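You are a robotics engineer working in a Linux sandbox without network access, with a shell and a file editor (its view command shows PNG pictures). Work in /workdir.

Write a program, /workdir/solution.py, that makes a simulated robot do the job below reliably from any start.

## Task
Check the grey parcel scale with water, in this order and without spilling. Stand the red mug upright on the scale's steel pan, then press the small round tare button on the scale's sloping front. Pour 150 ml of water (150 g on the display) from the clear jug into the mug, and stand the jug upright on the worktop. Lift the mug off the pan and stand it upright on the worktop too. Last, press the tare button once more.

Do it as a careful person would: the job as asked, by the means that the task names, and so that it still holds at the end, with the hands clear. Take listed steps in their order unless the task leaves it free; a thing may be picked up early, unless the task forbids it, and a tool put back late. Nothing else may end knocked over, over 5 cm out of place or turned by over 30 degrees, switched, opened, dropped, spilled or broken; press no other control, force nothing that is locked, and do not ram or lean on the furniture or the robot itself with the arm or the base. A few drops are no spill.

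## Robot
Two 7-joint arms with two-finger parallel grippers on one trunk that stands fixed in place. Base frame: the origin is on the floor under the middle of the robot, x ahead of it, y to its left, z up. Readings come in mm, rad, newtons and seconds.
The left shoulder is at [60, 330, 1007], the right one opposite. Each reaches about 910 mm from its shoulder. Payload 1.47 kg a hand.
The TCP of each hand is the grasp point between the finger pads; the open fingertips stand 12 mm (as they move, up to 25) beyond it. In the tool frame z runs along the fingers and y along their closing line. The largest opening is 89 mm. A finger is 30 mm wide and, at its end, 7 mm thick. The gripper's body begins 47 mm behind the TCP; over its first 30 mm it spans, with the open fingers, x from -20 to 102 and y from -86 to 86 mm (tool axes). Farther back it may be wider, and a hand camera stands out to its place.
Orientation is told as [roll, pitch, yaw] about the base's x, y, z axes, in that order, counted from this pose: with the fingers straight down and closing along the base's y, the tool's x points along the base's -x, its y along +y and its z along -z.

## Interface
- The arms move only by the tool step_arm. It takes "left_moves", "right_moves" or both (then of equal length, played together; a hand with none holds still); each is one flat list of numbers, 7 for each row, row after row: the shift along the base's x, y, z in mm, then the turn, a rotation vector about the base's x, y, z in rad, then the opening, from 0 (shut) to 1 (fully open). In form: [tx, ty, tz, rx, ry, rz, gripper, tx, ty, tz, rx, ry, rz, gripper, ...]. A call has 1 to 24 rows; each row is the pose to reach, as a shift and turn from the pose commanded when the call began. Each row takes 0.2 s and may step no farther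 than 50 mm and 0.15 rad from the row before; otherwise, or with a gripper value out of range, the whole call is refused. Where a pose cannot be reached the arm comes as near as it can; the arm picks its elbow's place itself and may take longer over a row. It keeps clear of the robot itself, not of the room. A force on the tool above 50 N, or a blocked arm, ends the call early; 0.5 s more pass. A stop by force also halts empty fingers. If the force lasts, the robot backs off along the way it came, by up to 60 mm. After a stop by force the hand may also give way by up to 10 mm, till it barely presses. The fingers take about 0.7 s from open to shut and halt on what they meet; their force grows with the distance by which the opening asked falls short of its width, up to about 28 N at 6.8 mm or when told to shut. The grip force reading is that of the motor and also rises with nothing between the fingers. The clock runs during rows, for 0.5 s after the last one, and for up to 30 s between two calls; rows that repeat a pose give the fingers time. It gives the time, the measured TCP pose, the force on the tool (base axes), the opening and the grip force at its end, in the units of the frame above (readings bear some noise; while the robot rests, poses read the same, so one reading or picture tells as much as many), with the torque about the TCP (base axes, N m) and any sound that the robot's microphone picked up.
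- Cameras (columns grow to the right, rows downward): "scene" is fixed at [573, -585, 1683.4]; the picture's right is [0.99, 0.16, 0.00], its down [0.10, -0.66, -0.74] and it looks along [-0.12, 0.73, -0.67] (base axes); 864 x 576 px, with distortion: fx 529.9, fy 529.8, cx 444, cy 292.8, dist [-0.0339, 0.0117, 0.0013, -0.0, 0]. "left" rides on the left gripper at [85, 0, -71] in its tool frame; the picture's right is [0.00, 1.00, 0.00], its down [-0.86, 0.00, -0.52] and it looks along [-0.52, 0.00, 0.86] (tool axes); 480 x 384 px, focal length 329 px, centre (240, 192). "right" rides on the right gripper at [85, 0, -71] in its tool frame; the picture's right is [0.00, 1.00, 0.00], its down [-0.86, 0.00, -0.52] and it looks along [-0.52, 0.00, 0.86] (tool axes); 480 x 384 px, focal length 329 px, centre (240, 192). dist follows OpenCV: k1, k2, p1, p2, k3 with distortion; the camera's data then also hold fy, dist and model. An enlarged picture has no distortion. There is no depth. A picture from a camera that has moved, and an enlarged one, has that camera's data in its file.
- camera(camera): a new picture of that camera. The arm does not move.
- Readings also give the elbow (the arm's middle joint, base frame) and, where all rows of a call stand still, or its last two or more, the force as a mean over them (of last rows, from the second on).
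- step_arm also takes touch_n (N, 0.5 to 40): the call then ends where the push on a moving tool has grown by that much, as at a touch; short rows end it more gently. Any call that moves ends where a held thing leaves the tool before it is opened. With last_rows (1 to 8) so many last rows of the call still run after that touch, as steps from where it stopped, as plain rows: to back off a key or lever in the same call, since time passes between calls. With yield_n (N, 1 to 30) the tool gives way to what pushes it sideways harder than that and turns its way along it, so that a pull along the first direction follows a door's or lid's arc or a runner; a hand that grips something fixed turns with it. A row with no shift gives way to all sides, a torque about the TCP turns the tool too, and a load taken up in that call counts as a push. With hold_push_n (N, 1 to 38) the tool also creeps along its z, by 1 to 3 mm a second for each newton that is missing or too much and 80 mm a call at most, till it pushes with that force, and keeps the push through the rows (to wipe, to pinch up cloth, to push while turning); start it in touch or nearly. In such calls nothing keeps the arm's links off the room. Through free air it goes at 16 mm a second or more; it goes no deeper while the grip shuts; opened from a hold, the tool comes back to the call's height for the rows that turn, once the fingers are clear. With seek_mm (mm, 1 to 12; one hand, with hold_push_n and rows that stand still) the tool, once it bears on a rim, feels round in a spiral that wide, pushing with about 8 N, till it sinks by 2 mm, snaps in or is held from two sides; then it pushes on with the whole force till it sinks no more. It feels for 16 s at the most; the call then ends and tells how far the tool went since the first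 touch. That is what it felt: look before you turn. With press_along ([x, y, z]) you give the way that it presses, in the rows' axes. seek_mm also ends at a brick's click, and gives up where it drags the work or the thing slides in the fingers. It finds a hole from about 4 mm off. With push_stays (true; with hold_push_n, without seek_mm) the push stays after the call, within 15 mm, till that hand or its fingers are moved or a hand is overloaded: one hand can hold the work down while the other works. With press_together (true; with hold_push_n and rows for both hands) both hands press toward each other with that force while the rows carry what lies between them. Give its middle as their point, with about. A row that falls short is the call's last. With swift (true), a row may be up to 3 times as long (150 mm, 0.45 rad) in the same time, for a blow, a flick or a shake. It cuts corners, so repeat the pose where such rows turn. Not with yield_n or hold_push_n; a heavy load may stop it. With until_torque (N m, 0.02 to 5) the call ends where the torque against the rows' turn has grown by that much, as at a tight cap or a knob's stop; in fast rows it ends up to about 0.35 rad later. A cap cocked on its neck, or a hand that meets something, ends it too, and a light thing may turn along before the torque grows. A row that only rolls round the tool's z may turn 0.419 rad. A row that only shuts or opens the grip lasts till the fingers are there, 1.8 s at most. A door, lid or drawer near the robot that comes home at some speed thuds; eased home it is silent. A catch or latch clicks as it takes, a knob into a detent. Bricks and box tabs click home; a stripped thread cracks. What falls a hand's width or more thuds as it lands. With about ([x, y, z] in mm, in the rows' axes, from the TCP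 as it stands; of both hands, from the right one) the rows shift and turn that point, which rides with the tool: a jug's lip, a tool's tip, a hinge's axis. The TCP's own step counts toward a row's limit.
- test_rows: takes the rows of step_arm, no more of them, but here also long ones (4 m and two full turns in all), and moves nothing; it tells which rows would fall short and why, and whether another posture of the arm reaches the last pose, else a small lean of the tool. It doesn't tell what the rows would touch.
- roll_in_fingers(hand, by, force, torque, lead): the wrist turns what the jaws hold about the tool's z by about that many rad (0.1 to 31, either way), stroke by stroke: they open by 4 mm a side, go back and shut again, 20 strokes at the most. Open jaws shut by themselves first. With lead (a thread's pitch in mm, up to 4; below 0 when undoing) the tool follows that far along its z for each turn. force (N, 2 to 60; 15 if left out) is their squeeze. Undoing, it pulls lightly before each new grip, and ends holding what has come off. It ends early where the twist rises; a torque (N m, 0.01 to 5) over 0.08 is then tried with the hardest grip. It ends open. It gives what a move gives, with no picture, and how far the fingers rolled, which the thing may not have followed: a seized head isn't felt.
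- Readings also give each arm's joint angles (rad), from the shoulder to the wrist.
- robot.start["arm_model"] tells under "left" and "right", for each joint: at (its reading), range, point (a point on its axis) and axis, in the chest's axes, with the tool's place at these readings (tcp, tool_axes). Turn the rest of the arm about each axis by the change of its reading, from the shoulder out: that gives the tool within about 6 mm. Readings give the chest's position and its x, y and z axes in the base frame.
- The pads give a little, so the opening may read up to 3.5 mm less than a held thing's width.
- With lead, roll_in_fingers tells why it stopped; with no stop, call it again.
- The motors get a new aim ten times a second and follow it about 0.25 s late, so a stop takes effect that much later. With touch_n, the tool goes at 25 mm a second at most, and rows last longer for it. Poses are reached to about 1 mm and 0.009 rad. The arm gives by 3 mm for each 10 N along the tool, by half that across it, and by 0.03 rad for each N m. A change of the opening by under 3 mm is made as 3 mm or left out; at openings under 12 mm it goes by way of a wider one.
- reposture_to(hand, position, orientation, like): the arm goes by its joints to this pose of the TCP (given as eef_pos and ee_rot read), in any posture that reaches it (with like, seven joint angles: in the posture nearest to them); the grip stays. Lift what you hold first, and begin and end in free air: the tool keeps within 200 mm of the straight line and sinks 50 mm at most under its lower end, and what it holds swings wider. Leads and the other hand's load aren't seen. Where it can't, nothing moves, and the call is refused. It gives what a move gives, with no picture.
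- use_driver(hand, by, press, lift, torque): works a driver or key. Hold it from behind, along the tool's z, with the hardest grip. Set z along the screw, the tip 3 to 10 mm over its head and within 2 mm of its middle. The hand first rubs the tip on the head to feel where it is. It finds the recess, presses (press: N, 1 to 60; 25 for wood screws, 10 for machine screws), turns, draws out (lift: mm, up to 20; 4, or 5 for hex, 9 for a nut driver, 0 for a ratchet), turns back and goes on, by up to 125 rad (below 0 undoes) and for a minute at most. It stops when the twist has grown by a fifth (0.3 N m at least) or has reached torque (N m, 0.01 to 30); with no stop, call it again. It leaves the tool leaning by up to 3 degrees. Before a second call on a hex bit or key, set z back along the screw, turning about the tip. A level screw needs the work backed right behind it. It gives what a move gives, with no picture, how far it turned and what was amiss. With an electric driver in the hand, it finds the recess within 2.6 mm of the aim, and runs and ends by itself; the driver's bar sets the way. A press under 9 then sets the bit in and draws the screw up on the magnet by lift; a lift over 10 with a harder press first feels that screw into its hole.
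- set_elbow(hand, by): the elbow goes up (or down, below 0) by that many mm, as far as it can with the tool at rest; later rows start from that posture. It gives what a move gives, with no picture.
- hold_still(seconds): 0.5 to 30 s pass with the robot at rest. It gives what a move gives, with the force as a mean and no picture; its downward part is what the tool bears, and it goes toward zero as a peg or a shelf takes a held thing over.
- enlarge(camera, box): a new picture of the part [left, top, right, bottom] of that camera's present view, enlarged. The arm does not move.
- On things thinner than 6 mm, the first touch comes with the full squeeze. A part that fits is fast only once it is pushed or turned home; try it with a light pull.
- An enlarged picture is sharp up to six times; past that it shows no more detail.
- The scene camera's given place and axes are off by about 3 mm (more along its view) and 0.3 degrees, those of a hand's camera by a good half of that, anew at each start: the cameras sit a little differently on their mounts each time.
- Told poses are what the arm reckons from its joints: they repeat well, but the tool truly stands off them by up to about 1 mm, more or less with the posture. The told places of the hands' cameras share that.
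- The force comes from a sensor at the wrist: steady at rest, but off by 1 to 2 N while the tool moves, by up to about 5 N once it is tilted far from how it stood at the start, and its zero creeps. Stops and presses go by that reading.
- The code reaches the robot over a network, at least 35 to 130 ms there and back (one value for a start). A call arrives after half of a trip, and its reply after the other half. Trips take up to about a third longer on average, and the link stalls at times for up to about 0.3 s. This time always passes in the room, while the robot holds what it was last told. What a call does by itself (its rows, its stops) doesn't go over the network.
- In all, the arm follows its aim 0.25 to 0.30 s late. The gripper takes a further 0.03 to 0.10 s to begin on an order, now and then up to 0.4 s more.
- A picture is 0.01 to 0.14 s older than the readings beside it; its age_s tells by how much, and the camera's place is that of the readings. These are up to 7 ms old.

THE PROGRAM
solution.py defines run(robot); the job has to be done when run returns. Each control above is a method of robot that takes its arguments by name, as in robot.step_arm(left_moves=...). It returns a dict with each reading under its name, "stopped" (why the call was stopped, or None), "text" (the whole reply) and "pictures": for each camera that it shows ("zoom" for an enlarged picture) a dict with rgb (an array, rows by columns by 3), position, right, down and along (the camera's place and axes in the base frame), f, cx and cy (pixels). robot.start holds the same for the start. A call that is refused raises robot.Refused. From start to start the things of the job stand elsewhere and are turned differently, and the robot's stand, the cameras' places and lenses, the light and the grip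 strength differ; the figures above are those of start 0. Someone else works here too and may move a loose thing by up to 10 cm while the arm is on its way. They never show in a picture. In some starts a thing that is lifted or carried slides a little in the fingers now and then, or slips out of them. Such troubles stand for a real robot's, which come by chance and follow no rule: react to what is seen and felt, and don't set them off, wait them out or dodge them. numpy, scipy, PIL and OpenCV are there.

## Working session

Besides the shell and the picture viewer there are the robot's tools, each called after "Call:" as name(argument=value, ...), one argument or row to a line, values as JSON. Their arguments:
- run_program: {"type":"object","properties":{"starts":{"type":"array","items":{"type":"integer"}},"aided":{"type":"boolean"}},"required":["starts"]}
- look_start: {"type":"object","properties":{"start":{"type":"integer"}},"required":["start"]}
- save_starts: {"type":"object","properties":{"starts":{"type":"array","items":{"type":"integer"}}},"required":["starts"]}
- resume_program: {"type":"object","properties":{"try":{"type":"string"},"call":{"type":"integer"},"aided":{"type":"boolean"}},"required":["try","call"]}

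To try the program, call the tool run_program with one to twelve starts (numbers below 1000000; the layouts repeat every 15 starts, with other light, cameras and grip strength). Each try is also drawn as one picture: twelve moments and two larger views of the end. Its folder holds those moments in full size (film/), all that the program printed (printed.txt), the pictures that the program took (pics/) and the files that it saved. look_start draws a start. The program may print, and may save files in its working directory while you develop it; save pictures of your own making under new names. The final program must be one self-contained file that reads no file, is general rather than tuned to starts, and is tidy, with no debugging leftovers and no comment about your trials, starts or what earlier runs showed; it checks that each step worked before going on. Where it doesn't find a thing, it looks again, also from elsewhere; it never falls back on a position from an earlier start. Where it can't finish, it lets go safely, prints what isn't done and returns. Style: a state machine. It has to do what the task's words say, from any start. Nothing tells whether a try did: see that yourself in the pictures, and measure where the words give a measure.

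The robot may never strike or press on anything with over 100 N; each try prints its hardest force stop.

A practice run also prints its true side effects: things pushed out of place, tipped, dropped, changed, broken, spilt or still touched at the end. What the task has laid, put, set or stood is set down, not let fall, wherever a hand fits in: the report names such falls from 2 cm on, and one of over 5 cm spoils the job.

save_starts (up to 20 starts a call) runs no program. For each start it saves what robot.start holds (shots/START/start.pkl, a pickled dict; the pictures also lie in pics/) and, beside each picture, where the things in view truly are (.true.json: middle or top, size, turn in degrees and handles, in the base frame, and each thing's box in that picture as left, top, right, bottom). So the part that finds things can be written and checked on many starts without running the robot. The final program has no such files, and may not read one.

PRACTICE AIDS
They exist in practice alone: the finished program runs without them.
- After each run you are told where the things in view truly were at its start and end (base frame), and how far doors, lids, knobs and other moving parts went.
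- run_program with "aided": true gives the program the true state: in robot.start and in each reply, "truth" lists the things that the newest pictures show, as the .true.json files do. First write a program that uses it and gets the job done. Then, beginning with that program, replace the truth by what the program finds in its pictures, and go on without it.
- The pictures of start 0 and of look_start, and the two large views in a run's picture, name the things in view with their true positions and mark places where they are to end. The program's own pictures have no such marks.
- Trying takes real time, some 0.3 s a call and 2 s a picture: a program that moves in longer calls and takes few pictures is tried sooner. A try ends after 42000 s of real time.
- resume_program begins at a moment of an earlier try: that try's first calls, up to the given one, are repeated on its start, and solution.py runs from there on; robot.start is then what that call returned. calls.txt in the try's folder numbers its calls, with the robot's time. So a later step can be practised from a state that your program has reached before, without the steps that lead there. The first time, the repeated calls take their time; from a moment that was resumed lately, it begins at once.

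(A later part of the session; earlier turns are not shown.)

```bash
cd /workdir && sed -n 1,330p src/m_job.py
```

```text
# ---------------------------------------------------------------- knowing where things are

RIMS = {"mug": circle(MUG_RADIUS, MUG_HEIGHT, 24), "jug": circle(JUG_RADIUS, JUG_HEIGHT, 24)}
TEXT_POINTS = WINDOW + np.array([[x, 0, z] for x in (-50, -17, 17, 50) for z in (-16, 16)])


def vantages(point):
    """Directions from which to look at a thing: steeply from the robot's side, then from its left and right."""
    back = bearing(-point)
    return [apply(turn(Z, back + swing) @ turn(Y, -height), X) for swing, height in ((0, 62), (70, 55), (-70, 55))]


def turned_by(before, after):
    """Degrees by which a standing or lying thing has turned about the vertical."""
    axis = 2 if has_fallen(before) else 0
    return wrap(bearing(after[:3, axis]) - bearing(before[:3, axis]))


class Workplace:
    """What is known of the things, the looks that keep it up to date, and the free hands' moves between them."""

    def __init__(self, robot):
        self.rig = Rig(robot)
        self.eyes = Eyes(self.rig)
        self.scale, self.worktop = None, None
        self.unseen = min(self.rig.tool(hand)[2, 3] for hand in HANDS) - 70
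        self.things = {}                    # poses of the mug and the jug, while no hand holds them
        self.measured = set()               # those of them whose pose a hand's camera gave
        self.parked = set()
        self.busy = None                    # the hand that is at work and can't go to look
        self.load, self.held = None, None   # what that hand holds, and its pose in the tool's frame

    def load_pose(self):
        return self.rig.tool(self.busy) @ self.held

    def load_balls(self):
        return [carry_balls(self.load_pose(), BALLS[self.load])] if self.load else []

    def room(self, hand, swept=()):
        others = np.vstack([self.rig.balls(other(hand)), *self.load_balls(), *swept]) + [0, 0, 0, 15]
        return Room(self.scale, self.worktop, self.unseen, self.things, others)

    def ranked(self, hand, ways, room=None):
        return rank_ways(self.rig.arms[hand], hand, room or self.room(hand), ways, self.rig.joints(hand))

    def go_to(self, hand, ways, room=None):
        """Goes to the beginning of the first of the ranked ways that can be reached, and returns that way."""
        arm, room = self.rig.arms[hand], room or self.room(hand)
        for way in ways[:4]:
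            def will_do(q, caution=1.0):
                return np.abs(q - way.posture).max() < 0.8 and bool(rank_ways(arm, hand, room, [way], q, True, caution))

            self.parked.discard(hand)
            self.rig.grip(hand, min(way.opening, self.rig.opening[hand]))
            try:
                self.rig.go_to_posture(hand, room, way.posture, will_do)
            except NoWay:
                continue
            if will_do(self.rig.joints(hand), 0.3):
                self.rig.grip(hand, way.opening)
                return way
        raise NoWay(f"no way for the {hand} arm")

    def park(self, hand):
        if hand not in self.parked:
            self.go_to(hand, self.ranked(hand, rest_ways(self.rig.arms[hand])))
            self.parked.add(hand)

    def hands_by_nearness(self, point):
        return sorted(HANDS, key=lambda hand: np.linalg.norm(self.rig.arms[hand].shoulder - point))

    def look_from(self, points, toward, distances, skip, cone=30, swept=()):
        """Takes a free hand to where its camera sees the points, and returns the hand; or None."""
        for hand in (hand for hand in self.hands_by_nearness(points.mean(0)) if hand != self.busy):
            if not self.busy:
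                self.park(other(hand))
            room = self.room(hand, swept)
            ways = look_ways(room, points, toward, distances, (*skip, "unseen"), cone)
            try:
                self.go_to(hand, self.ranked(hand, ways, room), room)
            except NoWay:
                continue
            return hand
        return None

    def recognise(self, name, view, wide=False, slack=4):
        if name == "jug":
            return find_jug(view, self.things[name], 420 if wide else 130)
        return find_mug(view, (self.worktop, self.scale[2, 3]), slack, self.things[name])

    def glance(self, name, cameras=CAMERAS, least=0.4, slack=4, doubt=8):
        """Looks for the thing with the cameras as they are, and tells whether one finds it.

        Where the scene camera sees it within doubt mm of where a hand's camera did, it is the camera that is off.
        """
        known = self.things[name]
        for view in self.eyes.pictures(apply(known, RIMS[name]), 210, least, cameras, self.load_balls()):
            seen = self.recognise(name, view, slack=slack)
            if seen is None:
                continue
            if view.camera in HANDS:
                self.things[name], self.measured = seen, self.measured | {name}
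            elif name in self.measured and np.linalg.norm(seen[:3, 3] - known[:3, 3]) < doubt:
                self.eyes.scene_error += seen[:3, 3] - known[:3, 3]
            else:
                self.things[name], self.measured = seen, self.measured - {name}
            return True
        return False

    def inspect(self, name, slack=4):
        """Looks closely at the thing with a free hand's camera, from one side after the other till it is found."""
        rim = apply(self.things[name], RIMS[name][::3] * [1.9, 1.9, 1])
        for toward, distances in zip(vantages(rim.mean(0)), ((300, 380), (380, 460), (380, 460))):
            hand = self.look_from(rim, toward, distances, (name, "worktop"))
            if hand and self.glance(name, (hand,), slack=slack):
                return True
        return False

    def search(self, finder, name, middle):
        """Searches whole pictures: the scene camera's, then the hands' from round about the point middle."""
        found = finder(self.eyes.picture("scene"))
        for aside, side in ((0, 0), (0, 1), (0, 2), (250, 0), (-250, 0)):
            if found is None:
                spot = middle + aside * Y
                hand = self.look_from(spot[None], vantages(spot)[side], (420, 500, 580), tuple(self.things))
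                found = hand and finder(self.eyes.picture(hand))
        if found is None:
            raise Trouble(f"the {name} isn't found")
        return found

    def find(self, name, closely=False):
        """The thing's pose: by a glance, else by a close look, else by a search of the worktop."""
        if not (not closely and self.glance(name) or self.inspect(name) or closely and self.glance(name)):
            self.things[name] = self.search(lambda view: self.recognise(name, view, True), name,
                                            apply(self.things[name], RIMS[name].mean(0)))
            self.measured.discard(name)
        return self.things[name]

    def confirm(self, name):
        """Makes sure that the thing has not been moved, as far as it is in view; tells whether it is."""
        before = self.things[name]
        seen = self.glance(name)
        if np.linalg.norm(self.things[name][:3, 3] - before[:3, 3]) > 20:
            raise Trouble(f"the {name} has been moved")
        return seen

    def refresh_scale(self):
        """Finds the scale anew in the scene camera's picture, as far as the arms leave it in view."""
        for view in self.eyes.pictures(apply(self.scale, PAN_CORNERS), 330, 0.5, ("scene",)):
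            start = raised(self.scale, self.worktop + PAN_HEIGHT - self.scale[2, 3])
            fit = best_fit([fit_scale(view, start, 4)], 0.6, 0.5)
            seen = fit.pose if fit else find_scale(view, raised(start, -PAN_HEIGHT)[:3, 3], 4)
            self.scale = self.scale if seen is None else seen

    def find_display_camera(self, swept=()):
        """A camera that reads the display past the balls in swept, and the reading."""
        text, front = apply(self.scale, TEXT_POINTS), -self.scale[:3, 1]
        for camera in (camera for camera in CAMERAS if camera != self.busy):
            view = self.eyes.outlook(camera, swept)
            clear = camera == "scene" or not swept or ball_gap(self.rig.balls(camera)[None], np.vstack(swept))[0] > 20
            if clear and unit(view.eye - text.mean(0)) @ front > 0.35 and view.sees(text, spare=12).all():
                grams = self.eyes.grams(camera, self.scale)
                if grams is not None:
                    return camera, grams
        for swing, rise, cone in ((0, 0.3, 55), (40, 0.6, 40), (-40, 0.6, 40)):
            toward = apply(turn(Z, swing), front) + rise * Z
            hand = self.look_from(text, toward, (450, 600, 750, 900), ("display", "post", "wall"), cone, swept)
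            grams = self.eyes.grams(hand, self.scale) if hand else None
            if grams is not None:
                return hand, grams
        raise Trouble("the display can't be read")

    def find_everything(self):
        """The first survey. The mug gives the worktop's height and the scene camera's error, which the glass needs."""
        shoulders = np.mean([arm.shoulder for arm in self.rig.arms.values()], 0)
        grounds = shoulders[2] + np.arange(-370, 100, 60)
        mug = self.search(lambda view: find_mug(view, grounds, 25), "mug", shoulders + 550 * X)
        for view in self.eyes.pictures(apply(mug, RIMS["mug"]), 130, cameras=("scene",)):
            mug = next(T for T in (find_mug(view, mug[2, 3] + np.array([-40, 0, 40]), 25), mug) if T is not None)
        self.scale = self.search(lambda view: find_scale(view, mug[:3, 3], 20), "scale", mug[:3, 3] + 150 * X)
        self.things, self.worktop = {"mug": mug}, self.scale[2, 3] - PAN_HEIGHT
        self.unseen = min(self.unseen, self.worktop + JUG_HEIGHT + 10)
        if not self.inspect("mug", slack=12):
            raise Trouble("the mug isn't seen from near by")
        self.worktop = self.things["mug"][2, 3]
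        self.glance("mug", ("scene",), doubt=25)
        self.refresh_scale()
        front = shift(apply(self.scale, [0, -300, 0]) * [1, 1, 0] + self.worktop * Z)
        self.things["jug"] = self.search(lambda view: find_jug(view, front, 420), "jug", apply(front, 150 * Z))
        self.find("jug", closely=True)
        self.unseen = None


# ---------------------------------------------------------------- taking and setting down

HELD_WIDTHS = {FULL_OPENING: (70, 85), RIM_OPENING: (1, 16), HANDLE_OPENING: (9, 28)}   # by the opening before
UPRIGHT_SAG, TILTED_SAG = 13, 4.5   # degrees by which the jug sags in the fingers


class Handling(Workplace):
    """The work of the busy hand."""

    def __init__(self, robot):
        super().__init__(robot)
        self.way = None                     # the way that the hand is on
        self.retreat = None                 # the shift that gets it clear, while it is close to something
        self.trail = []                     # the poses through which it has carried its load
        self.unladen = 0.0                  # its force reading without the load

    def begin(self, plan, purpose):
        """Puts one hand at the beginning of the best way that plan(hand) gives, with the other hand out of its way."""
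        for hand in self.hands_by_nearness(self.scale[:3, 3]):
            self.park(other(hand))
            try:
                self.way = self.go_to(hand, plan(hand))
            except NoWay:
                continue
            self.busy = hand
            return self.way
        raise NoWay(f"neither arm has a way to {purpose}")

    def draw_back(self):
        hand, retreat = self.busy, self.retreat
        self.busy, self.retreat = None, None
        stopped = self.rig.follow(hand, [retreat @ self.rig.aim[hand]], mm=15)
        if stopped and stopped != OUT_OF_REACH:
            raise Trouble(f"the {hand} hand can't draw back: {stopped}")

    def close_in(self, name):
        """Brings the open fingers round the thing, with a look before each stage and before they shut."""
        way, planned = self.way, self.things[name]
        if not self.glance(name, least=0.25):
            if not self.inspect(name):
                raise Trouble(f"the {name} isn't where it was")
            self.park(other(way.hand))
        self.confirm("jug" if name == "mug" else "mug")
        take, round_ = way.take, name == "mug" and not has_fallen(planned)
        for distance in (50, 0, None):
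            seen = self.things[name]
            turned = turned_by(planned, seen)
            better = shift(seen[:3, 3] - planned[:3, 3]) @ turn(Z, 0 if round_ else turned, planned[:3, 3]) @ way.take
            if (np.linalg.norm(better[:3, 3] - take[:3, 3]) > (8 if distance is None else 12)
                    or abs(turned) > (25 if round_ else 10) or has_fallen(seen) != has_fallen(planned)):
                raise Trouble(f"the {name} has been moved")
            if distance is not None:
                take, self.retreat = better, shift(-(STAND_OFF - distance) * better[:3, 2])
                self.rig.move(way.hand, [back_off(take, distance)], mm=8, touch_n=4)
                self.glance(name, least=0.25)
        return take

    def pick_up(self, name, least_weight):
        """Takes and lifts the thing, and returns its weight."""
        hand = self.busy
        self.unladen = self.rig.borne(hand)
        take = self.close_in(name)
        self.rig.grip(hand, 0)
        if not self.holds():
            raise Trouble(f"the fingers have missed the {name}")
        self.load, self.held, self.trail = name, self.way.held, [take]
        del self.things[name]
        self.carry([raised(take, 15), *self.way.legs["lift"].poses[name == "jug":]], mm=10, degrees=2)
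        weight = self.rig.borne(hand) - self.unladen
        if weight < least_weight:
            raise Trouble(f"the {name} has not come up with the hand")
        return weight

    def holds(self):
        least, most = HELD_WIDTHS[self.way.opening]
        return least < self.rig.width(self.busy) < most

    def check_hold(self, stopped):
        """Raises a Trouble after a move that was stopped, or on which the load was lost."""
        if stopped:
            self.rig.wait(0.5)
        if not self.holds() or "left the tool" in (stopped or ""):
            name = self.load
            self.release()
            raise Trouble(f"the {name} has slipped out of the fingers")
        if stopped:
            raise Trouble(f"the {self.busy} arm stopped with the {self.load}: {stopped}")

    def carry(self, poses, **pace):
        self.trail += poses
        self.check_hold(self.rig.follow(self.busy, poses, **pace))

    def carry_back(self, to):
        """Goes back along the trail, as far as its pose number to."""
        here = self.rig.aim[self.busy]
        apart = [np.linalg.norm(d) + 300 * np.linalg.norm(w) for d, w in (step_between(here, T) for T in self.trail)]
        back = self.trail[to:max(int(np.argmin(apart)), to) + 1][::-1]
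        self.check_hold(self.rig.follow(self.busy, back, mm=18, degrees=3))
        self.trail = self.trail[:to + 1]

    def set_down(self, rest):
        """Lowers the load to about the tool pose rest, till the ground bears it, and lets go of it.

        The jug is tipped back by as much as it sags, which is less as the ground takes it over.
        """
        hand, held, share = self.busy, self.way.held, 1.0
        sag = UPRIGHT_SAG if self.load == "jug" else 0

        def tool(height):
            return raised(rest @ held @ turn(Y, sag * share, HANDLE_BAR) @ inv(held), height)

        self.check_hold(self.rig.follow(hand, [tool(38)], mm=10, degrees=2))
        weight = max(self.rig.borne(hand) - self.unladen, 2.0)
        for height in (*range(34, 18, -4), *range(18, -25, -2)):
            self.check_hold(self.rig.step(hand, [tool(height)]))
            share = min(share, (-self.rig.read(hand, "contact_force")[2] - self.unladen) / weight)
            if share < 0.05:
                return self.release()
        raise Trouble(f"the {self.load} has found no ground")

    def put_back(self):
        with contextlib.suppress(NoWay):
            self.park(other(self.busy))
        self.carry_back(2)
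        self.set_down(self.trail[0])

    def release(self):
        """Opens the fingers and draws them back: level out of the jug's handle, along the tool from the mug."""
        hand, name, here = self.busy, self.load, self.rig.aim[self.busy]
        thing = here @ self.way.held
        over_pan = np.all(np.abs(apply(inv(self.scale), thing[:3, 3])[:2]) < PAN_CORNERS[2, :2])
        ground = self.scale[2, 3] if over_pan else self.worktop
        self.things[name], self.load = standing([*thing[:2, 3], ground], heading_of(thing)), None
        self.measured.discard(name)
        self.rig.grip(hand, LOOSE_OPENING if name == "jug" else self.way.opening)
        out = -45 * unit(here[:3, 2] * [1, 1, name == "mug"])
        self.retreat = shift(-STAND_OFF * here[:3, 2] - out)
```

```bash
cd /workdir && sed -n 331,613p src/m_job.py
```

```text
        if self.rig.follow(hand, [shift(out) @ here], mm=5, touch_n=6):
            # A finger has caught on the thing: it is brought back to the middle of its play.
            self.glance(name, least=0.25)
            aside = (self.things[name] @ inv(self.way.held) - here)[:3, 3] @ here[:3, 1]
            middle = here @ shift(0, np.clip(aside, -10, 10), 0)
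            self.rig.follow(hand, [middle, shift(out) @ middle], mm=5, touch_n=12)
        self.draw_back()

    def let_go(self):
        """After a trouble: stands what is held where it was taken from, and gets the hand clear."""
        for _ in range(2):
            try:
                if self.load:
                    self.put_back()
            except Trouble as trouble:
                print(f"setting the load down: {trouble}")
        if self.load:
            self.release()
        if self.retreat is not None:
            self.rig.grip(self.busy, self.way.opening)
            self.draw_back()
        self.busy = None


# ---------------------------------------------------------------- the job

EMPTY_JUG_GRAMS = 890
WATER_HELD = ((0, 25, 75, 145, 235, 330, 440, 550, 790, 1160), (89, 86, 83, 80, 77, 74, 71, 68, 62, 50))  # ml at tilts
ML_PER_DEGREE = 30
AFTER_RUN = 3.5                     # grams that still arrive when the jug is righted
TOLERANCE = 5                       # one step of the display


class Job(Handling):
    """The states. Each does its step, checks it and returns the name of the next state."""

    def __init__(self, robot):
        super().__init__(robot)
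        self.mug_home = None                # where the mug stood on the worktop
        self.brimming = None                # the tilt at which the water in the jug is about to run
        self.display_camera = None
        self.tared, self.poured = False, False

    def survey(self):
        for hand in HANDS:
            self.park(hand)
        self.find_everything()
        self.mug_home = self.things["mug"][:3, 3]
        return "take_mug"

    # ------------------------------------------------ the mug

    def mug_is_placed(self):
        """Whether the mug stands upright where it belongs: on the pan, or after the pouring on the worktop."""
        x, y, z = apply(inv(self.scale), self.things["mug"][:3, 3])
        there = z < -PAN_HEIGHT / 2 if self.poured else abs(x) < 110 and -85 < y < 20 and abs(z) < 25
        return there and not has_fallen(self.things["mug"])

    def mug_spots(self, ground):
        """Places for the mug's foot, with their costs."""
        if ground == "scale":
            return [(apply(self.scale, [x, y, 0]), cost) for x, y, cost in ((0, -40, 0), (60, -50, 0.6))]
        x, y, _ = apply(inv(self.scale), self.mug_home)
        places = ((x, y, 0), (x, -320, 0.3), (x - 60, -300, 0.6), (150, -310, 0.8))
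        return [(apply(self.scale, [x, y, 0]) * [1, 1, 0] + self.worktop * Z, cost) for x, y, cost in places]

    def plan_mug_carrying(self, hand, ground):
        arm, room, spots = self.rig.arms[hand], self.room(hand), self.mug_spots(ground)
        holds = self.ranked(hand, mug_taking(arm, room))
        for some in (holds[:12], holds[12:30], holds[30:70]):
            ways = self.ranked(hand, [way for hold in some for way in mug_carrying(arm, room, hold, ground, spots)])
            if ways:
                return ways
        return []

    def after_mug(self):
        return "take_jug" if self.tared and not self.poured else "tare"

    def take_mug(self):
        self.find("mug", closely="mug" not in self.measured)
        if self.mug_is_placed():
            return self.after_mug()
        try:
            self.begin(lambda hand: self.plan_mug_carrying(hand, "worktop" if self.poured else "scale"), "carry the mug")
        except NoWay:
            # Once it stands elsewhere on the worktop, it can be taken with another grasp.
            self.begin(lambda hand: self.plan_mug_carrying(hand, "worktop"), "carry the mug")
        self.pick_up("mug", 1.5)
        return "stand_mug"

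    def stand_mug(self):
        self.carry(self.way.legs["carry"].poses, mm=20, degrees=4)
        self.set_down(self.way.put)
        self.find("mug")
        return self.after_mug() if self.mug_is_placed() else "take_mug"

    # ------------------------------------------------ the button

    def tare(self):
        self.refresh_scale()
        way = self.begin(lambda hand: self.ranked(hand, press_ways(self.scale)), "press the button")
        button, normal, press = apply(self.scale, BUTTON), self.scale[:3, :3] @ SLOPE, way.press
        sightings = (find_button(view, self.scale) for view in self.eyes.pictures(button[None], 45, 1))
        press = shift(next((seen for seen in sightings if seen is not None), button) - button) @ press
        self.retreat = shift(self.rig.aim[way.hand][:3, 3] - way.press[:3, 3])
        self.rig.move(way.hand, [shift(15 * normal) @ press], mm=18, touch_n=8)
        for force in (6, 8, 10, 12):
            stopped = self.rig.follow(way.hand, [shift(-20 * normal) @ press], mm=2, touch_n=force)
            if not stopped or "click" in self.rig.reading["text"]:
                break
        self.draw_back()
        grams = self.find_display_camera()[1]
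        if grams != 0:
            raise Trouble(f"the display shows {grams} g after the press")
        self.tared = True
        return "clear" if self.poured else "take_jug"

    # ------------------------------------------------ the jug

    def take_jug(self):
        self.find("mug")
        if not self.mug_is_placed():
            return "take_mug"
        self.find("jug", closely=True)
        eye = self.eyes.outlook("scene").eye
        self.begin(lambda hand: self.ranked(hand, pour_ways(self.rig.arms[hand], self.room(hand), eye)), "pour")
        water = self.pick_up("jug", 6) / 9.81e-3 - EMPTY_JUG_GRAMS
        self.brimming = float(np.interp(water, *WATER_HELD))
        self.held = self.way.held @ turn(Y, -TILTED_SAG, HANDLE_BAR)
        return "aim"

    def glance_at_held_jug(self):
        """Finds how the jug sits in the fingers, if a camera looks into its mouth; tells whether it did."""
        jug = self.load_pose()
        sag = turn(Y, np.interp(lean_of(jug), (0, 50), (TILTED_SAG - UPRIGHT_SAG, 0)), HANDLE_BAR)
        cameras = [c for c in ("scene", other(self.busy)) if squareness(jug @ sag, self.eyes.outlook(c).eye) > 0.3]
        for view in self.eyes.pictures(apply(jug @ sag, RIMS["jug"]), 110, 0.6, cameras):
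            seen = find_held_jug(view, jug @ sag)
            if seen is not None:
                self.held = inv(self.rig.tool(self.busy)) @ seen @ inv(sag)
                return True
        return False

    def inspect_held_jug(self):
        """The same, with the free hand's camera where the others don't show it."""
        if self.glance_at_held_jug():
            return True
        jug = self.load_pose()
        return any(self.look_from(apply(jug, RIMS["jug"][::3]), toward, (350, 460, 600), ("mug",), 42)
                   and self.glance_at_held_jug() for toward in (jug[:3, 2], jug[:3, 2] + Z))

    def pouring_tool(self, tilt, spare=0):
        return pouring_jug(self.things["mug"], self.way.heading, tilt, spare) @ inv(self.held)

    def see_spout(self):
        """Finds how the jug sits in the fingers: here, or else farther and farther back along the way it came."""
        trail = self.trail
        if self.inspect_held_jug():
            return
        for back_to in (len(trail) // 2, len(self.way.legs["lift"].poses), 2):
            self.park(other(self.busy))
            self.carry_back(back_to)
            if self.inspect_held_jug():
                self.park(other(self.busy))
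                return self.carry(trail[back_to + 1:], mm=18, degrees=3)
        raise Trouble("the jug's spout isn't seen")

    def aim(self):
        self.carry(self.way.legs["carry"].poses, mm=18, degrees=3)
        if not self.confirm("mug"):
            self.inspect("mug")
            self.park(other(self.busy))
        if not self.mug_is_placed():
            raise Trouble("the mug has been moved")
        self.carry([self.pouring_tool(tilt, 25) for tilt in (46, 52)], mm=10, degrees=2)
        self.see_spout()
        arm = self.rig.arms[self.busy]
        poses = [self.pouring_tool(tilt, 10) for tilt in (55, 60)] + [self.pouring_tool(tilt) for tilt in (70, 80, 90)]
        tools, links = arm.balls(arm.track(poses, self.rig.joints(self.busy)))
        self.display_camera, _ = self.find_display_camera([*links, *carry_balls(tools @ self.held, BALLS["jug"])])
        self.carry([self.pouring_tool(min(61, self.brimming - 12), 8)], mm=10, degrees=2)
        return "pour"

    def grams(self):
        for _ in range(4):
            grams = self.eyes.grams(self.display_camera, self.scale)
            if grams is not None:
                return grams
        raise Trouble("the display can't be read")

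    def tilt_to(self, tilt, degrees=3.0):
        now = lean_of(self.rig.aim[self.busy] @ self.held)
        tilts = np.linspace(now, tilt, int(abs(tilt - now) / degrees) + 2)[1:]
        self.check_hold(self.rig.step(self.busy, [self.pouring_tool(t) for t in tilts]))

    def let_run(self):
        """Tilts the jug on, ever more slowly, till the water that is on its way makes up the rest."""
        tilt, readings = self.brimming - 2, []
        self.tilt_to(tilt)
        for _ in range(120):
            grams = self.grams()
            readings.append((self.rig.reading["time"], grams))
            times, amounts = (np.array(readings) - [readings[-1][0], 0]).T
            recent = times >= min(-2.2, times[-3:][0])
            flow, amount = np.polyfit(times[recent], amounts[recent], 1) if len(times) > 2 else (0, grams)
            missing = TARGET_GRAMS - AFTER_RUN - np.clip(amount, grams - TOLERANCE / 2, grams + TOLERANCE / 2)
            if missing <= 0:
                break
            if tilt > min(self.brimming + 12 + (grams - amounts[0]) / 20, POUR_END + 5):
                raise Trouble("the water doesn't reach the mug")
            if missing > 1.4 * flow:
                wanted = np.clip(missing / 2.8, 5, 22)
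                tilt += np.clip(0.8 * flow / ML_PER_DEGREE + 0.06 * (wanted - flow), -1.5, 1.2)
                self.tilt_to(tilt)
        self.brimming = tilt - 1

    def pour(self):
        self.glance_at_held_jug()
        grams = self.grams()
        if grams >= TARGET_GRAMS - TOLERANCE:
            self.poured = True
            print(f"The display shows {grams} g.")
            return "stand_jug"
        try:
            self.let_run()
        finally:
            if self.load:
                self.tilt_to(58, 4)
        self.rig.wait(1)
        return "pour"

    def stand_jug(self):
        self.put_back()
        self.find("jug")
        return "take_mug"

    def clear(self):
        for hand in HANDS:
            self.park(hand)
        self.find("jug")
        self.find("mug")
        return "done" if self.mug_is_placed() else "take_mug"


# For each state: what is left undone if it fails for good, and the state that tries it again.
STATES = {
    "survey": ("finding the mug, the jug and the scale", "survey"),
    "take_mug": ("taking the mug", "take_mug"),
    "stand_mug": ("standing the mug in its place", "take_mug"),
    "tare": ("pressing the tare button", "tare"),
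    "take_jug": ("taking the jug", "take_jug"),
    "aim": ("bringing the jug over the mug", "take_jug"),
    "pour": ("pouring 150 g", "take_jug"),
    "stand_jug": ("standing the jug on the worktop", "take_mug"),
    "clear": ("the last look at the mug and the jug", "clear"),
}
MOST_STEPS, MOST_TROUBLES = 45, 5


def run(robot):
    job, state, troubles = Job(robot), "survey", collections.Counter()
    for _ in range(MOST_STEPS):
        try:
            state = getattr(job, state)()
        except Trouble as trouble:
            print(f"{STATES[state][0]}: {trouble}")
            troubles[state] += 1
            if troubles[state] >= MOST_TROUBLES:
                break
            state = STATES[state][1]
            get_clear(job)
        if state == "done":
            print("The scale is checked.")
            return
    get_clear(job)
    print(f"Not done: {STATES[state][0]}, and the steps after it.")


def get_clear(job):
    try:
        job.let_go()
    except Trouble as trouble:
        print(f"getting the hand clear: {trouble}")
```

```bash
cd /workdir && cat src/d_ways.py; cat w/shadow.py w/guard.py w/resume_head.py w/ed.py w/data.py w/show.py
```

```text
# ---------------------------------------------------------------- the ways of doing each step

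HANDLE_OPENING, LOOSE_OPENING, RIM_OPENING = 44, 38, 36
STAND_OFF = 100
FINGERTIP = 25                      # how far the shut fingertips stand beyond the TCP
POUR_BEGIN, POUR_END = 52, 92       # tilts (degrees) between which the spout has to be over the mug


def back_off(T, distance):
    return T @ shift(0, 0, -distance)


def raised(T, height):
    return shift(0, 0, height) @ T


def lowest(T, name):
    return (apply(T, BALLS[name][:, :3])[:, 2] - BALLS[name][:, 3]).min()


def mug_grasp(heading, pitch, camera, place):
    """The tool's pose in the mug's frame. It points along the heading, which is counted from the mug's handle."""
    return turn(Z, heading) @ shift(place) @ turn(Y, pitch) @ facing(X, camera * Z, (-3, 0, 0))


def mug_grasps(mug, outward):
    """Grasps with their heading, opening and cost: across the body, or on the rim where that can't be done."""
    body = (MUG_HEIGHT - 20) * Z
    if has_fallen(mug):
        # From above, and so that the fingers end short of the handle, which lies on the ground.
        for heading, pitch in itertools.product((-48, -42, 42, 48), (15, 24, 33)):
            yield mug_grasp(heading, pitch, 1, body - 8 * Z), heading, FULL_OPENING, abs(pitch - 24) / 30
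        return
    for (pitch, camera), swing in itertools.product(((15, 1), (30, 1), (45, 1), (60, 1), (72, 1), (84, 1), (75, -1)),
                                                    range(-90, 91, 15)):
        heading = wrap(outward + swing - heading_of(mug))
        cost = abs(swing) / 200 + abs(pitch - 55) / 60
        # The mug's handle has to be beyond the fingers, or under a steep hand.
        if abs(heading) < 57 or (pitch >= 45 and abs(heading) > 125 + max(0, 72 - pitch) / 2):
            yield mug_grasp(heading, pitch, camera, body), heading, FULL_OPENING, cost
        for side in (1, -1):
            if pitch >= 60 and abs(wrap(heading + 90 * side)) > 55:
                rim = (0, side * (MUG_RADIUS - 2), MUG_HEIGHT - 10)
                yield mug_grasp(heading, pitch, camera, rim), heading, RIM_OPENING, cost + 1.5


def ground_under(room, mug):
    return "scale" if mug[2, 3] > room.worktop + 0.7 * PAN_HEIGHT else "worktop"


def mug_taking(arm, room):
    """Ways to get hold of the mug."""
    mug = room.things["mug"]
    touches = ("mug", ground_under(room, mug)) if has_fallen(mug) else ("mug",)
    ways = []
    for grasp, heading, opening, cost in mug_grasps(mug, bearing(mug[:3, 3] - arm.shoulder)):
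        take, entry = mug @ grasp, back_off(mug @ grasp, STAND_OFF)
        legs = {"enter": Leg([entry], opening=opening), "reach": Leg(line(entry, take, 3), None, touches, opening)}
        if take[2, 2] < -0.8 or not has_fallen(mug):
            ways.append(Way(legs, cost, take=take, held=inv(grasp), heading=heading, opening=opening))
    return ways


def mug_carrying(arm, room, taken, ground, spots):
    """The ways that go on from a hold on the mug and stand it on one of the spots (place, cost) of a ground."""
    take, held, opening = taken.take, taken.held, taken.opening
    load, grip = ("mug", held), opening - 12
    origin = ground_under(room, take @ held)
    ways = []
    for (spot, cost), swing in itertools.product(spots, (-45, -22, 0, 22, 45)):
        put = standing(spot, bearing(spot - arm.shoulder) + swing - taken.heading) @ inv(held)
        up, over = raised(take, 38), raised(put, 38)
        low, high = (up, over) if up[2, 3] < over[2, 3] else (over, up)
        across = np.cross(Z, unit(high[:3, 3] - low[:3, 3] + 1e-3 * X))
        straight = line(low, high, 4)[0]
        for part, bow, clearance in ((0, 0, 38), (0.25, 0, 30), (0.25, 55, 30), (0.25, -55, 30), (0, 0, 135)):
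            via = shift(bow * across) @ (straight if part else low)
            via = raised(via, room.worktop + PAN_HEIGHT + clearance - lowest(via @ held, "mug"))
            legs = {"lift": Leg(line(take, up, 1), load, (origin,), grip),
                    "carry": Leg(line(up, via, 6) + line(via, over, 6), load, (), grip),
                    "lower": Leg(line(over, put, 1), load, (ground,), grip),
                    "leave": Leg(line(put, back_off(put, STAND_OFF), 2), None, ("mug",), opening)}
            ways.append(Way({**taken.legs, **legs}, taken.plain_cost + cost + abs(swing) / 200 + clearance / 150 + part,
                            take=take, put=put, held=held, heading=taken.heading, opening=opening))
    return ways


def jug_grasp(side, pitch):
    """The tool's pose in the jug's frame: from one side, one finger through the handle's loop, camera up."""
    return facing([0, side * np.cos(np.radians(pitch)), -np.sin(np.radians(pitch))], Z, HANDLE_BAR)


def tilted_jug(heading, tilt):
    return turn(Z, heading) @ turn(Y, -tilt)


def pouring_jug(mug, heading, tilt, spare=0):
    """The jug's pose with its lip just over the mug, a little short of the middle, and its foot clear of the pan."""
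    jug = tilted_jug(heading, tilt)
    lip = apply(mug, MUG_HEIGHT * Z) + apply(turn(Z, heading), [9, 0, 22 + spare])
    jug = shift(lip - apply(jug, LIP)) @ jug
    return raised(jug, max(0, mug[2, 3] + 25 + spare - lowest(jug, "jug")))


def jug_carry(a, b, turn_by, n):
    """Poses of the jug from a to b; its heading changes by turn_by and its handle goes straight."""
    heading, tilt, last_tilt = heading_of(a), lean_of(a), lean_of(b)
    first, last = apply(a, HANDLE_BAR), apply(b, HANDLE_BAR)
    poses = []
    for k in np.arange(1, n + 1) / n:
        jug = tilted_jug(heading + k * turn_by, tilt + k * (last_tilt - tilt))
        poses.append(shift(first + k * (last - first) - apply(jug, HANDLE_BAR)) @ jug)
    return poses


def carried_jug(foot, heading, level, tilt=20):
    """The jug over the place of its foot, tilted so that it wrenches less at the fingers."""
    jug = shift(foot) @ tilted_jug(heading, tilt)
    jug = shift((apply(standing(foot, heading), 110 * Z) - apply(jug, 110 * Z)) * [1, 1, 0]) @ jug
    return raised(jug, level - lowest(jug, "jug"))


def hand_swing(arm, jug, side):
    """By how many degrees the hand on the jug's handle points away from the arm's own direction."""
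    return wrap(heading_of(jug) + 90 * side - bearing(apply(jug, HANDLE_BAR) - arm.shoulder))


def jug_taking(jug, grasp, up):
    take = jug @ grasp
    return {"enter": Leg([back_off(take, STAND_OFF)], opening=HANDLE_OPENING),
            "reach": Leg(line(back_off(take, STAND_OFF), take, 3), None, ("jug",), HANDLE_OPENING),
            "lift": Leg([T @ grasp for T in jug_carry(jug, up, 0, 5)], ("jug", inv(grasp)), ("worktop",), 18)}


def pour_legs(arm, up, mug, grasp, side, heading):
    """From the lifted jug to the end of the pour."""
    load = ("jug", inv(grasp))
    ready = pouring_jug(mug, heading, 35, spare=25)
    turn_by = wrap(heading - heading_of(up))
    if abs(hand_swing(arm, up, side) + turn_by) > 200:
        turn_by -= 360 * np.sign(turn_by)
    tilting = [pouring_jug(mug, heading, tilt, spare=20 * (tilt < POUR_BEGIN))
               for tilt in np.linspace(43, POUR_END, 7)]
    return {"carry": Leg([T @ grasp for T in jug_carry(up, ready, turn_by, 14)], load, opening=18),
            "pour": Leg([T @ grasp for T in tilting], load, ("mug", "scale"), 18)}


def pour_ways(arm, room, eye):
    """Ways to take the jug by its handle and to pour into the mug, best with the jug's mouth toward the eye."""
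    jug, mug = room.things["jug"], room.things["mug"]
    outward = bearing(mug[:3, 3] - arm.shoulder)
    ways = []
    for side, pitch, clearance in itertools.product((1, -1), (4, 14, 23, 32), (50, 140)):
        grasp = jug_grasp(side, pitch)
        up = carried_jug(jug[:3, 3], heading_of(jug), room.worktop + PAN_HEIGHT + clearance)
        taking = jug_taking(jug, grasp, up)
        for swing in range(-75, 76, 15):
            heading = outward + swing - 90 * side
            unwatched = squareness(pouring_jug(mug, heading, 60), eye) < 0.45
            ways.append(Way({**taking, **pour_legs(arm, up, mug, grasp, side, heading)},
                            clearance / 200 + abs(pitch - 12) / 12 + unwatched, take=jug @ grasp, held=inv(grasp),
                            heading=heading, opening=HANDLE_OPENING))
    return ways


def press_ways(scale):
    """Ways to press the tare button with the shut fingertips, square to it or with their leading edge."""
    button, normal = apply(scale, BUTTON), scale[:3, :3] @ SLOPE
    ways = []
    for lean, toward, spin in itertools.product((0, 14, 26, 36), range(0, 360, 45), range(0, 360, 30)):
        if lean == 0 and toward:
            continue
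        tip = facing(-normal, scale[:3, 1], button) @ turn(Z, toward) @ turn(Y, lean) @ turn(Z, spin - toward)
        edge = np.tanh(-8 * normal @ tip[:3, :2]) * [12, 4.5]
        press = tip @ shift(*-edge, -FINGERTIP)
        poised = shift(15 * normal) @ press
        entry = back_off(poised, 80)
        legs = {"enter": Leg([entry], opening=0), "press": Leg([*line(entry, poised, 2), press], None, ("scale",), 0)}
        ways.append(Way(legs, lean / 10, press=press, opening=0))
    return ways


def look_ways(room, points, toward, distances, skip=(), cone=50):
    """Poses from which a hand's camera sees the points, from about the direction toward."""
    points = np.atleast_2d(points)
    middle = (points.min(0) + points.max(0)) / 2
    ways = []
    for azimuth, elevation, distance in itertools.product(range(0, 360, 18), (8, 22, 36, 50, 64, 78), distances):
        direction = apply(turn(Z, azimuth) @ turn(Y, -elevation), X)
        off = np.degrees(np.arccos(np.clip(direction @ unit(toward), -1, 1)))
        if off > cone:
            continue
        eye = middle + distance * direction
        rays = (eye + np.linspace(0.05, 0.86, 18)[:, None, None] * (points - eye)).reshape(1, -1, 3)
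        sight = room.gap(np.concatenate([rays, np.zeros((1, rays.shape[1], 1))], -1), skip)[0]
        if sight < 8:
            continue
        for roll in (0, 180):
            # Aiming a little low in the picture keeps the points clear of the fingers.
            camera = facing(-direction, np.cross(Z, -direction), eye) @ turn(Z, roll) @ turn(X, -7)
            seen = apply(inv(camera), points)
            u, v = (seen[:, :2] / seen[:, 2:]).T
            if np.abs(u).max() < 0.64 and v.min() > -0.52 and np.all(v < np.where(np.abs(u) < 0.26, 0.5, 0.13)):
                cost = (off / 35) ** 2 + distance / 350 + max(0, 1 - sight / 35)
                ways.append(Way({"enter": Leg([camera @ inv(CAMERA_MOUNT)])}, cost))
    return ways


def rest_ways(arm):
    """Poses beside the robot, out of the other arm's way."""
    out = np.sign(arm.shoulder[1])
    return [Way({"enter": Leg([shift(arm.shoulder + [x, out * y, 290]) @ turn(Z, out * yaw) @ pose(FINGERS_DOWN)])},
                abs(x - 200) / 100 + abs(y - 120) / 100)
            for x, y, yaw in itertools.product((120, 200, 280), (0, 120, 220), (0, 90, 180))]




# ================= development only: logging, saved views, truth in place of the finders
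import pickle, time as _time, traceback
from scipy.optimize import least_squares
np.set_printoptions(precision=1,suppress=True,linewidth=220)
TRUTH={}; FRESH={}; COUNT=[0]; JOB=[None]; T0=_time.time()
def dirv(deg): a=np.radians(deg); return np.array([np.cos(a),np.sin(a),0])
class Spy:
    def __init__(s,robot): s.r=robot; s.start=robot.start; s.Refused=robot.Refused; s.note(robot.start); s.t=0
    def note(s,r):
        FRESH.clear()
        for t in r.get('truth',[]): TRUTH[t['name']]=t; FRESH[t['name']]=t
    def __getattr__(s,n):
        def call(**k):
            try: r=getattr(s.r,n)(**k)
            except s.Refused as e: log('REFUSED',n,e); raise
            if n in('camera','enlarge'): s.note(r)
            if r.get('stopped'): log('  stop:',re.sub('the force on the tool changed.*','touch',r['stopped'])[:90])
            for l in r['text'].split('\n'):
                if l.startswith('heard'): log('  ',l)
            if n=='reposture_to':
                d=np.abs(np.subtract(r[k['hand']+'_joint angles'],k['like'])).max(); log('  reposture',k['hand'],'off by %.2f'%d)
            return r
        return call
def log(*a): print('[%6.1f|%4.0f]'%(JOB[0].rig.reading['time'] if JOB[0] else 0,_time.time()-T0),*a,flush=True)
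def true_scale():
    if 'parcel scale pan' in TRUTH: p=TRUTH['parcel scale pan']; return standing(p['top'],p['yaw'])
def true_thing(name,src=None):
    t=(TRUTH if src is None else src).get({'mug':'mug','jug':'water jug'}[name])
    if t is None: return None
    return standing(np.array(t['centre'])-{'mug':19,'jug':24}[name]*dirv(t['yaw'])-[0,0,{'mug':47.3,'jug':105}[name]],t['yaw'])
def true_held(guess):
    j=TRUTH['water jug']
    def res(x):
        T=pose(rotation(x[:3])@guess[:3,:3],guess[:3,3]+x[3:])
        return np.r_[apply(T,[24,0,105])-j['centre'],apply(T,[104.5,0,134])-j['handles'][0],lean_of(T)-j['tilt'],wrap(bearing(T[:3,0])-j['yaw'])*np.cos(np.radians(j['tilt']))]
    x=least_squares(res,np.zeros(6)+1e-3).x; return pose(rotation(x[:3])@guess[:3,:3],guess[:3,3]+x[3:])
def pack(v):
    d=dict(v.__dict__); d['layers']={}; d['rgb']=cv2.imencode('.png',v.rgb)[1]; return d
def shadow(name,truth):
    real=globals().get(name)
    def f(view,*args):
        try: t=truth(view,*args) if TRUTH else None
        except Exception: t=None
        COUNT[0]+=1
        pickle.dump(dict(name=name,views=[pack(view)],args=args,truth=t,fresh=dict(FRESH),scene_error=JOB[0].eyes.scene_error.copy(),corrected=True),open(f'v{COUNT[0]:03d}_{name}.pkl','wb'))
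        c=_time.process_time(); got=t if name in USE_TRUTH else real(view,*args); c=_time.process_time()-c
        msg='None' if got is None else str(got if np.ndim(got)<2 else got[:3,3])+(' %.0f'%heading_of(got)+' LYING'*has_fallen(got)*(name=='find_mug') if np.ndim(got)==2 else '')
        if got is not None and t is not None and name not in USE_TRUTH:
            P={'find_held_jug':LIP}.get(name,np.zeros(3))
            msg+=' ERR '+(str(got-t) if np.ndim(got)<2 else str(apply(got,P)-apply(t,P))+' %.1f deg'%np.degrees(np.linalg.norm(step_between(got,t)[1])))
        if name=='find_held_jug' and got is not None:
            D=inv(JOB[0].rig.tool(JOB[0].busy)@JOB[0].way.held)@got; msg+=f' tilt {lean_of(got):.1f} in hand {np.degrees(cv2.Rodrigues(D[:3,:3])[0].ravel())} bar {apply(D,HANDLE_BAR)-HANDLE_BAR}'
        log(f'  v{COUNT[0]}',name,view.camera,msg,'%.1fs'%c)
        return got
    globals()[name]=f
shadow('find_mug',lambda v,*a:true_thing('mug'))
shadow('find_jug',lambda v,*a:true_thing('jug'))
shadow('find_scale',lambda v,*a:true_scale())
shadow('find_button',lambda v,S:np.array(TRUTH['parcel scale tare button']['handles'][0]))
shadow('find_held_jug',lambda v,g:true_held(g))
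_read=read_display
def read_display(view,scale):
    g=_read(view,scale); COUNT[0]+=1
    if g is None or COUNT[0]%4==0: pickle.dump(dict(name='read_display',views=[pack(view)],args=(scale,),truth=g),open(f'v{COUNT[0]:03d}_read_display.pkl','wb'))
    j=JOB[0]; extra=''
    if j.load=='jug' and j.held is not None:
        J=j.load_pose(); F=j.rig.read(j.busy,'contact_force'); M=j.rig.read(j.busy,'wrist_torque'); H=turn(Z,-j.way.heading)
        extra='tilt %.2f  Fz %.1f M %s'%(lean_of(J),F[2],apply(H,M)*1000)
        if 'water jug' in FRESH: extra+=' lip %s'%apply(H,apply(true_held(J),LIP)-apply(true_thing('mug'),MUG_HEIGHT*Z))
    log(f'  v{COUNT[0]} display',view.camera,g,extra); return g
def traced(name,after=None):
    inner=getattr(Job,name)
    def f(self,*a,**k):
        JOB[0]=self; c=_time.process_time()
        if name in STATES: log('==',name)
        r=inner(self,*a,**k)
        if after: log('  ',name,after(self,r,a),'cpu %.0f'%(_time.process_time()-c))
        return r
    setattr(Job,name,f)
for _n in STATES: traced(_n)
traced('begin',lambda j,w,a:f"{w.hand} cost {w.cost:.1f} open {w.opening} pitch {90-lean_of(j.rig.aim[w.hand]@turn(X,180)):.0f} heading {getattr(w,'heading',0):.0f} q {j.rig.joints(w.hand)}")
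traced('pick_up',lambda j,r,a:f"weight {r:.1f} width {j.rig.width(j.way.hand)}")
traced('look_from',lambda j,r,a:r)
traced('refresh_scale',lambda j,r,a:f"{j.scale[:3,3]} {heading_of(j.scale):.1f} lean {lean_of(j.scale):.1f} worktop {j.worktop:.1f} scene_error {j.eyes.scene_error}"+(f" ERR {j.scale[:3,3]-true_scale()[:3,3]} {wrap(heading_of(j.scale)-heading_of(true_scale())):.1f}" if TRUTH else ''))
_release=Job.release
def _rel(self): log('   release F',self.rig.read(self.way.hand,'contact_force'),'unladen %.1f'%self.unladen,'z %.1f'%((self.rig.aim[self.way.hand]@self.way.held)[2,3])); _release(self)
Job.release=_rel
if DRY:
    def _dry(self):
        log('== dry pour; brimming %.0f'%self.brimming); self.glance_at_held_jug(); self.tilt_to(55); self.poured=True; return 'stand_jug'
    Job.pour=_dry
elif WATCH_POUR:
    _tilt=Job.tilt_to; N=[0]
    def _t(self,tilt,degrees=3.0):
        _tilt(self,tilt,degrees); N[0]+=1
        if N[0]%2==0 and tilt>66:
            held=self.held; self.glance_at_held_jug(); self.held=held
    Job.tilt_to=_t
_job_run=run
def run(robot): return _job_run(Spy(robot))


import faulthandler as _fh, signal as _sg, sys as _sys
_inner_run = run
def run(robot):
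    limit = globals().get('REAL_LIMIT', 1200)
    try: _fh.dump_traceback_later(limit + 60, exit=True, file=_sys.__stderr__)
    except Exception as e: print('no faulthandler', e)
    def ring(*a): raise SystemExit('WATCHDOG')
    try: _sg.signal(_sg.SIGALRM, ring); _sg.alarm(limit)
    except Exception as e: print('no alarm', e)
    try: return _inner_run(robot)
    finally:
        try: _sg.alarm(0); _fh.cancel_dump_traceback_later()
        except Exception: pass


def resumed(robot,s):
    st=pickle.load(open(f'/workdir/shots/{s}/start.pkl','rb'))
    robot.start['pictures']=st['pictures']; robot.start.setdefault('arm_model',st['arm_model'])
    return Spy(robot)
def sub(f,a,b):
    f='/workdir/'+f; s=open(f).read(); assert s.count(a)==1,(f,a[:60],s.count(a)); open(f,'w').write(s.replace(a,b))
def between(f,a,b,new):
    f='/workdir/'+f; s=open(f).read(); assert s.count(a)==1,(f,a,s.count(a)); i=s.index(a); j=s.index(b,i+1) if b else len(s); open(f,'w').write(s[:i]+new+s[j:])
exec(open('/workdir/w/dev.py').read())
np.set_printoptions(precision=1,suppress=True,linewidth=220)
def unpack(d):
    v=View.__new__(View); v.__dict__.update(d); v.rgb=cv2.imdecode(d['rgb'],1); v.layers={}; return v
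def sample(f):
    d=pickle.load(open(f,'rb')); d['views']=[unpack(v) for v in d['views']]; d['tag']=f.split('/')[-2].replace('_start','s')+'/'+f.split('/')[-1][1:4]; return d
def files(name,runs='0[1-9]*'): return sorted(glob.glob(f'/workdir/runs/{runs}/v???_{name}.pkl'))
def draw(v,P,col=(0,255,0),im=None,k=1):
    im=cv2.resize(v.rgb[:,:,::-1],None,fx=k,fy=k,interpolation=cv2.INTER_CUBIC) if im is None else im
    for u in v.project(np.reshape(P,(-1,3))):
        if np.all(np.abs(u)<5000): cv2.circle(im,tuple(int(round(a)) for a in (u*k-.5)*16),14,col,-1,cv2.LINE_AA,4)
    return im
def fit(im,h=256):
    return cv2.resize(im,(int(im.shape[1]*h/im.shape[0]),h),interpolation=cv2.INTER_AREA)
def label(im,t): cv2.putText(im,t,(3,12),0,.42,(0,0,0),3); cv2.putText(im,t,(3,12),0,.42,(0,255,255)); return im
_ME={}
def calibrate(d):
    if d.get('corrected'): return d
    s=int(d['tag'].split('s')[1].split('/')[0])
    for v in d['views']:
        if v.camera in HANDS:
            if (s,v.camera) not in _ME: _ME[s,v.camera]=mount_error(start(s)['pictures'][v.camera])
            v.place=v.place@inv(CAMERA_MOUNT)@shift(-_ME[s,v.camera])@CAMERA_MOUNT
    return d
def layout(s):
    d=json.load(open(f'/workdir/shots/{s}/pics/000_scene.true.json')); d=d if isinstance(d,list) else d['things']
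    d={t['name']:t for t in d}; P=true_poses(d); P['button']=np.array(d['parcel scale tare button']['handles'][0]) if 'parcel scale tare button' in d else None
    if s%15==4 and 'scale' in P: P['scale']=P['scale']@turn(Y,-2.85)
    return P
def start_of(d): return int(d['tag'].split('s')[1].split('/')[0])
exec(open('/workdir/w/data.py').read())
ims=[]
for a in sys.argv[1:]:
    r,n=a.split(':')
    for k in n.split(','):
        f=glob.glob(f'/workdir/runs/{r}/v{int(k):03d}_*.pkl')[0]; d=sample(f); v=d['views'][0]
        im=v.rgb[:,:,::-1].copy(); im=fit(im,330); ims.append(label(im,d['tag']+' '+v.camera))
        print(d['tag'],{k:(t.get('centre'),t.get('tilt'),t.get('yaw'),t.get('handles')) for k,t in d.get('fresh',{}).items() if k in('mug',)})
mont(ims,'w/a.png',3)
```

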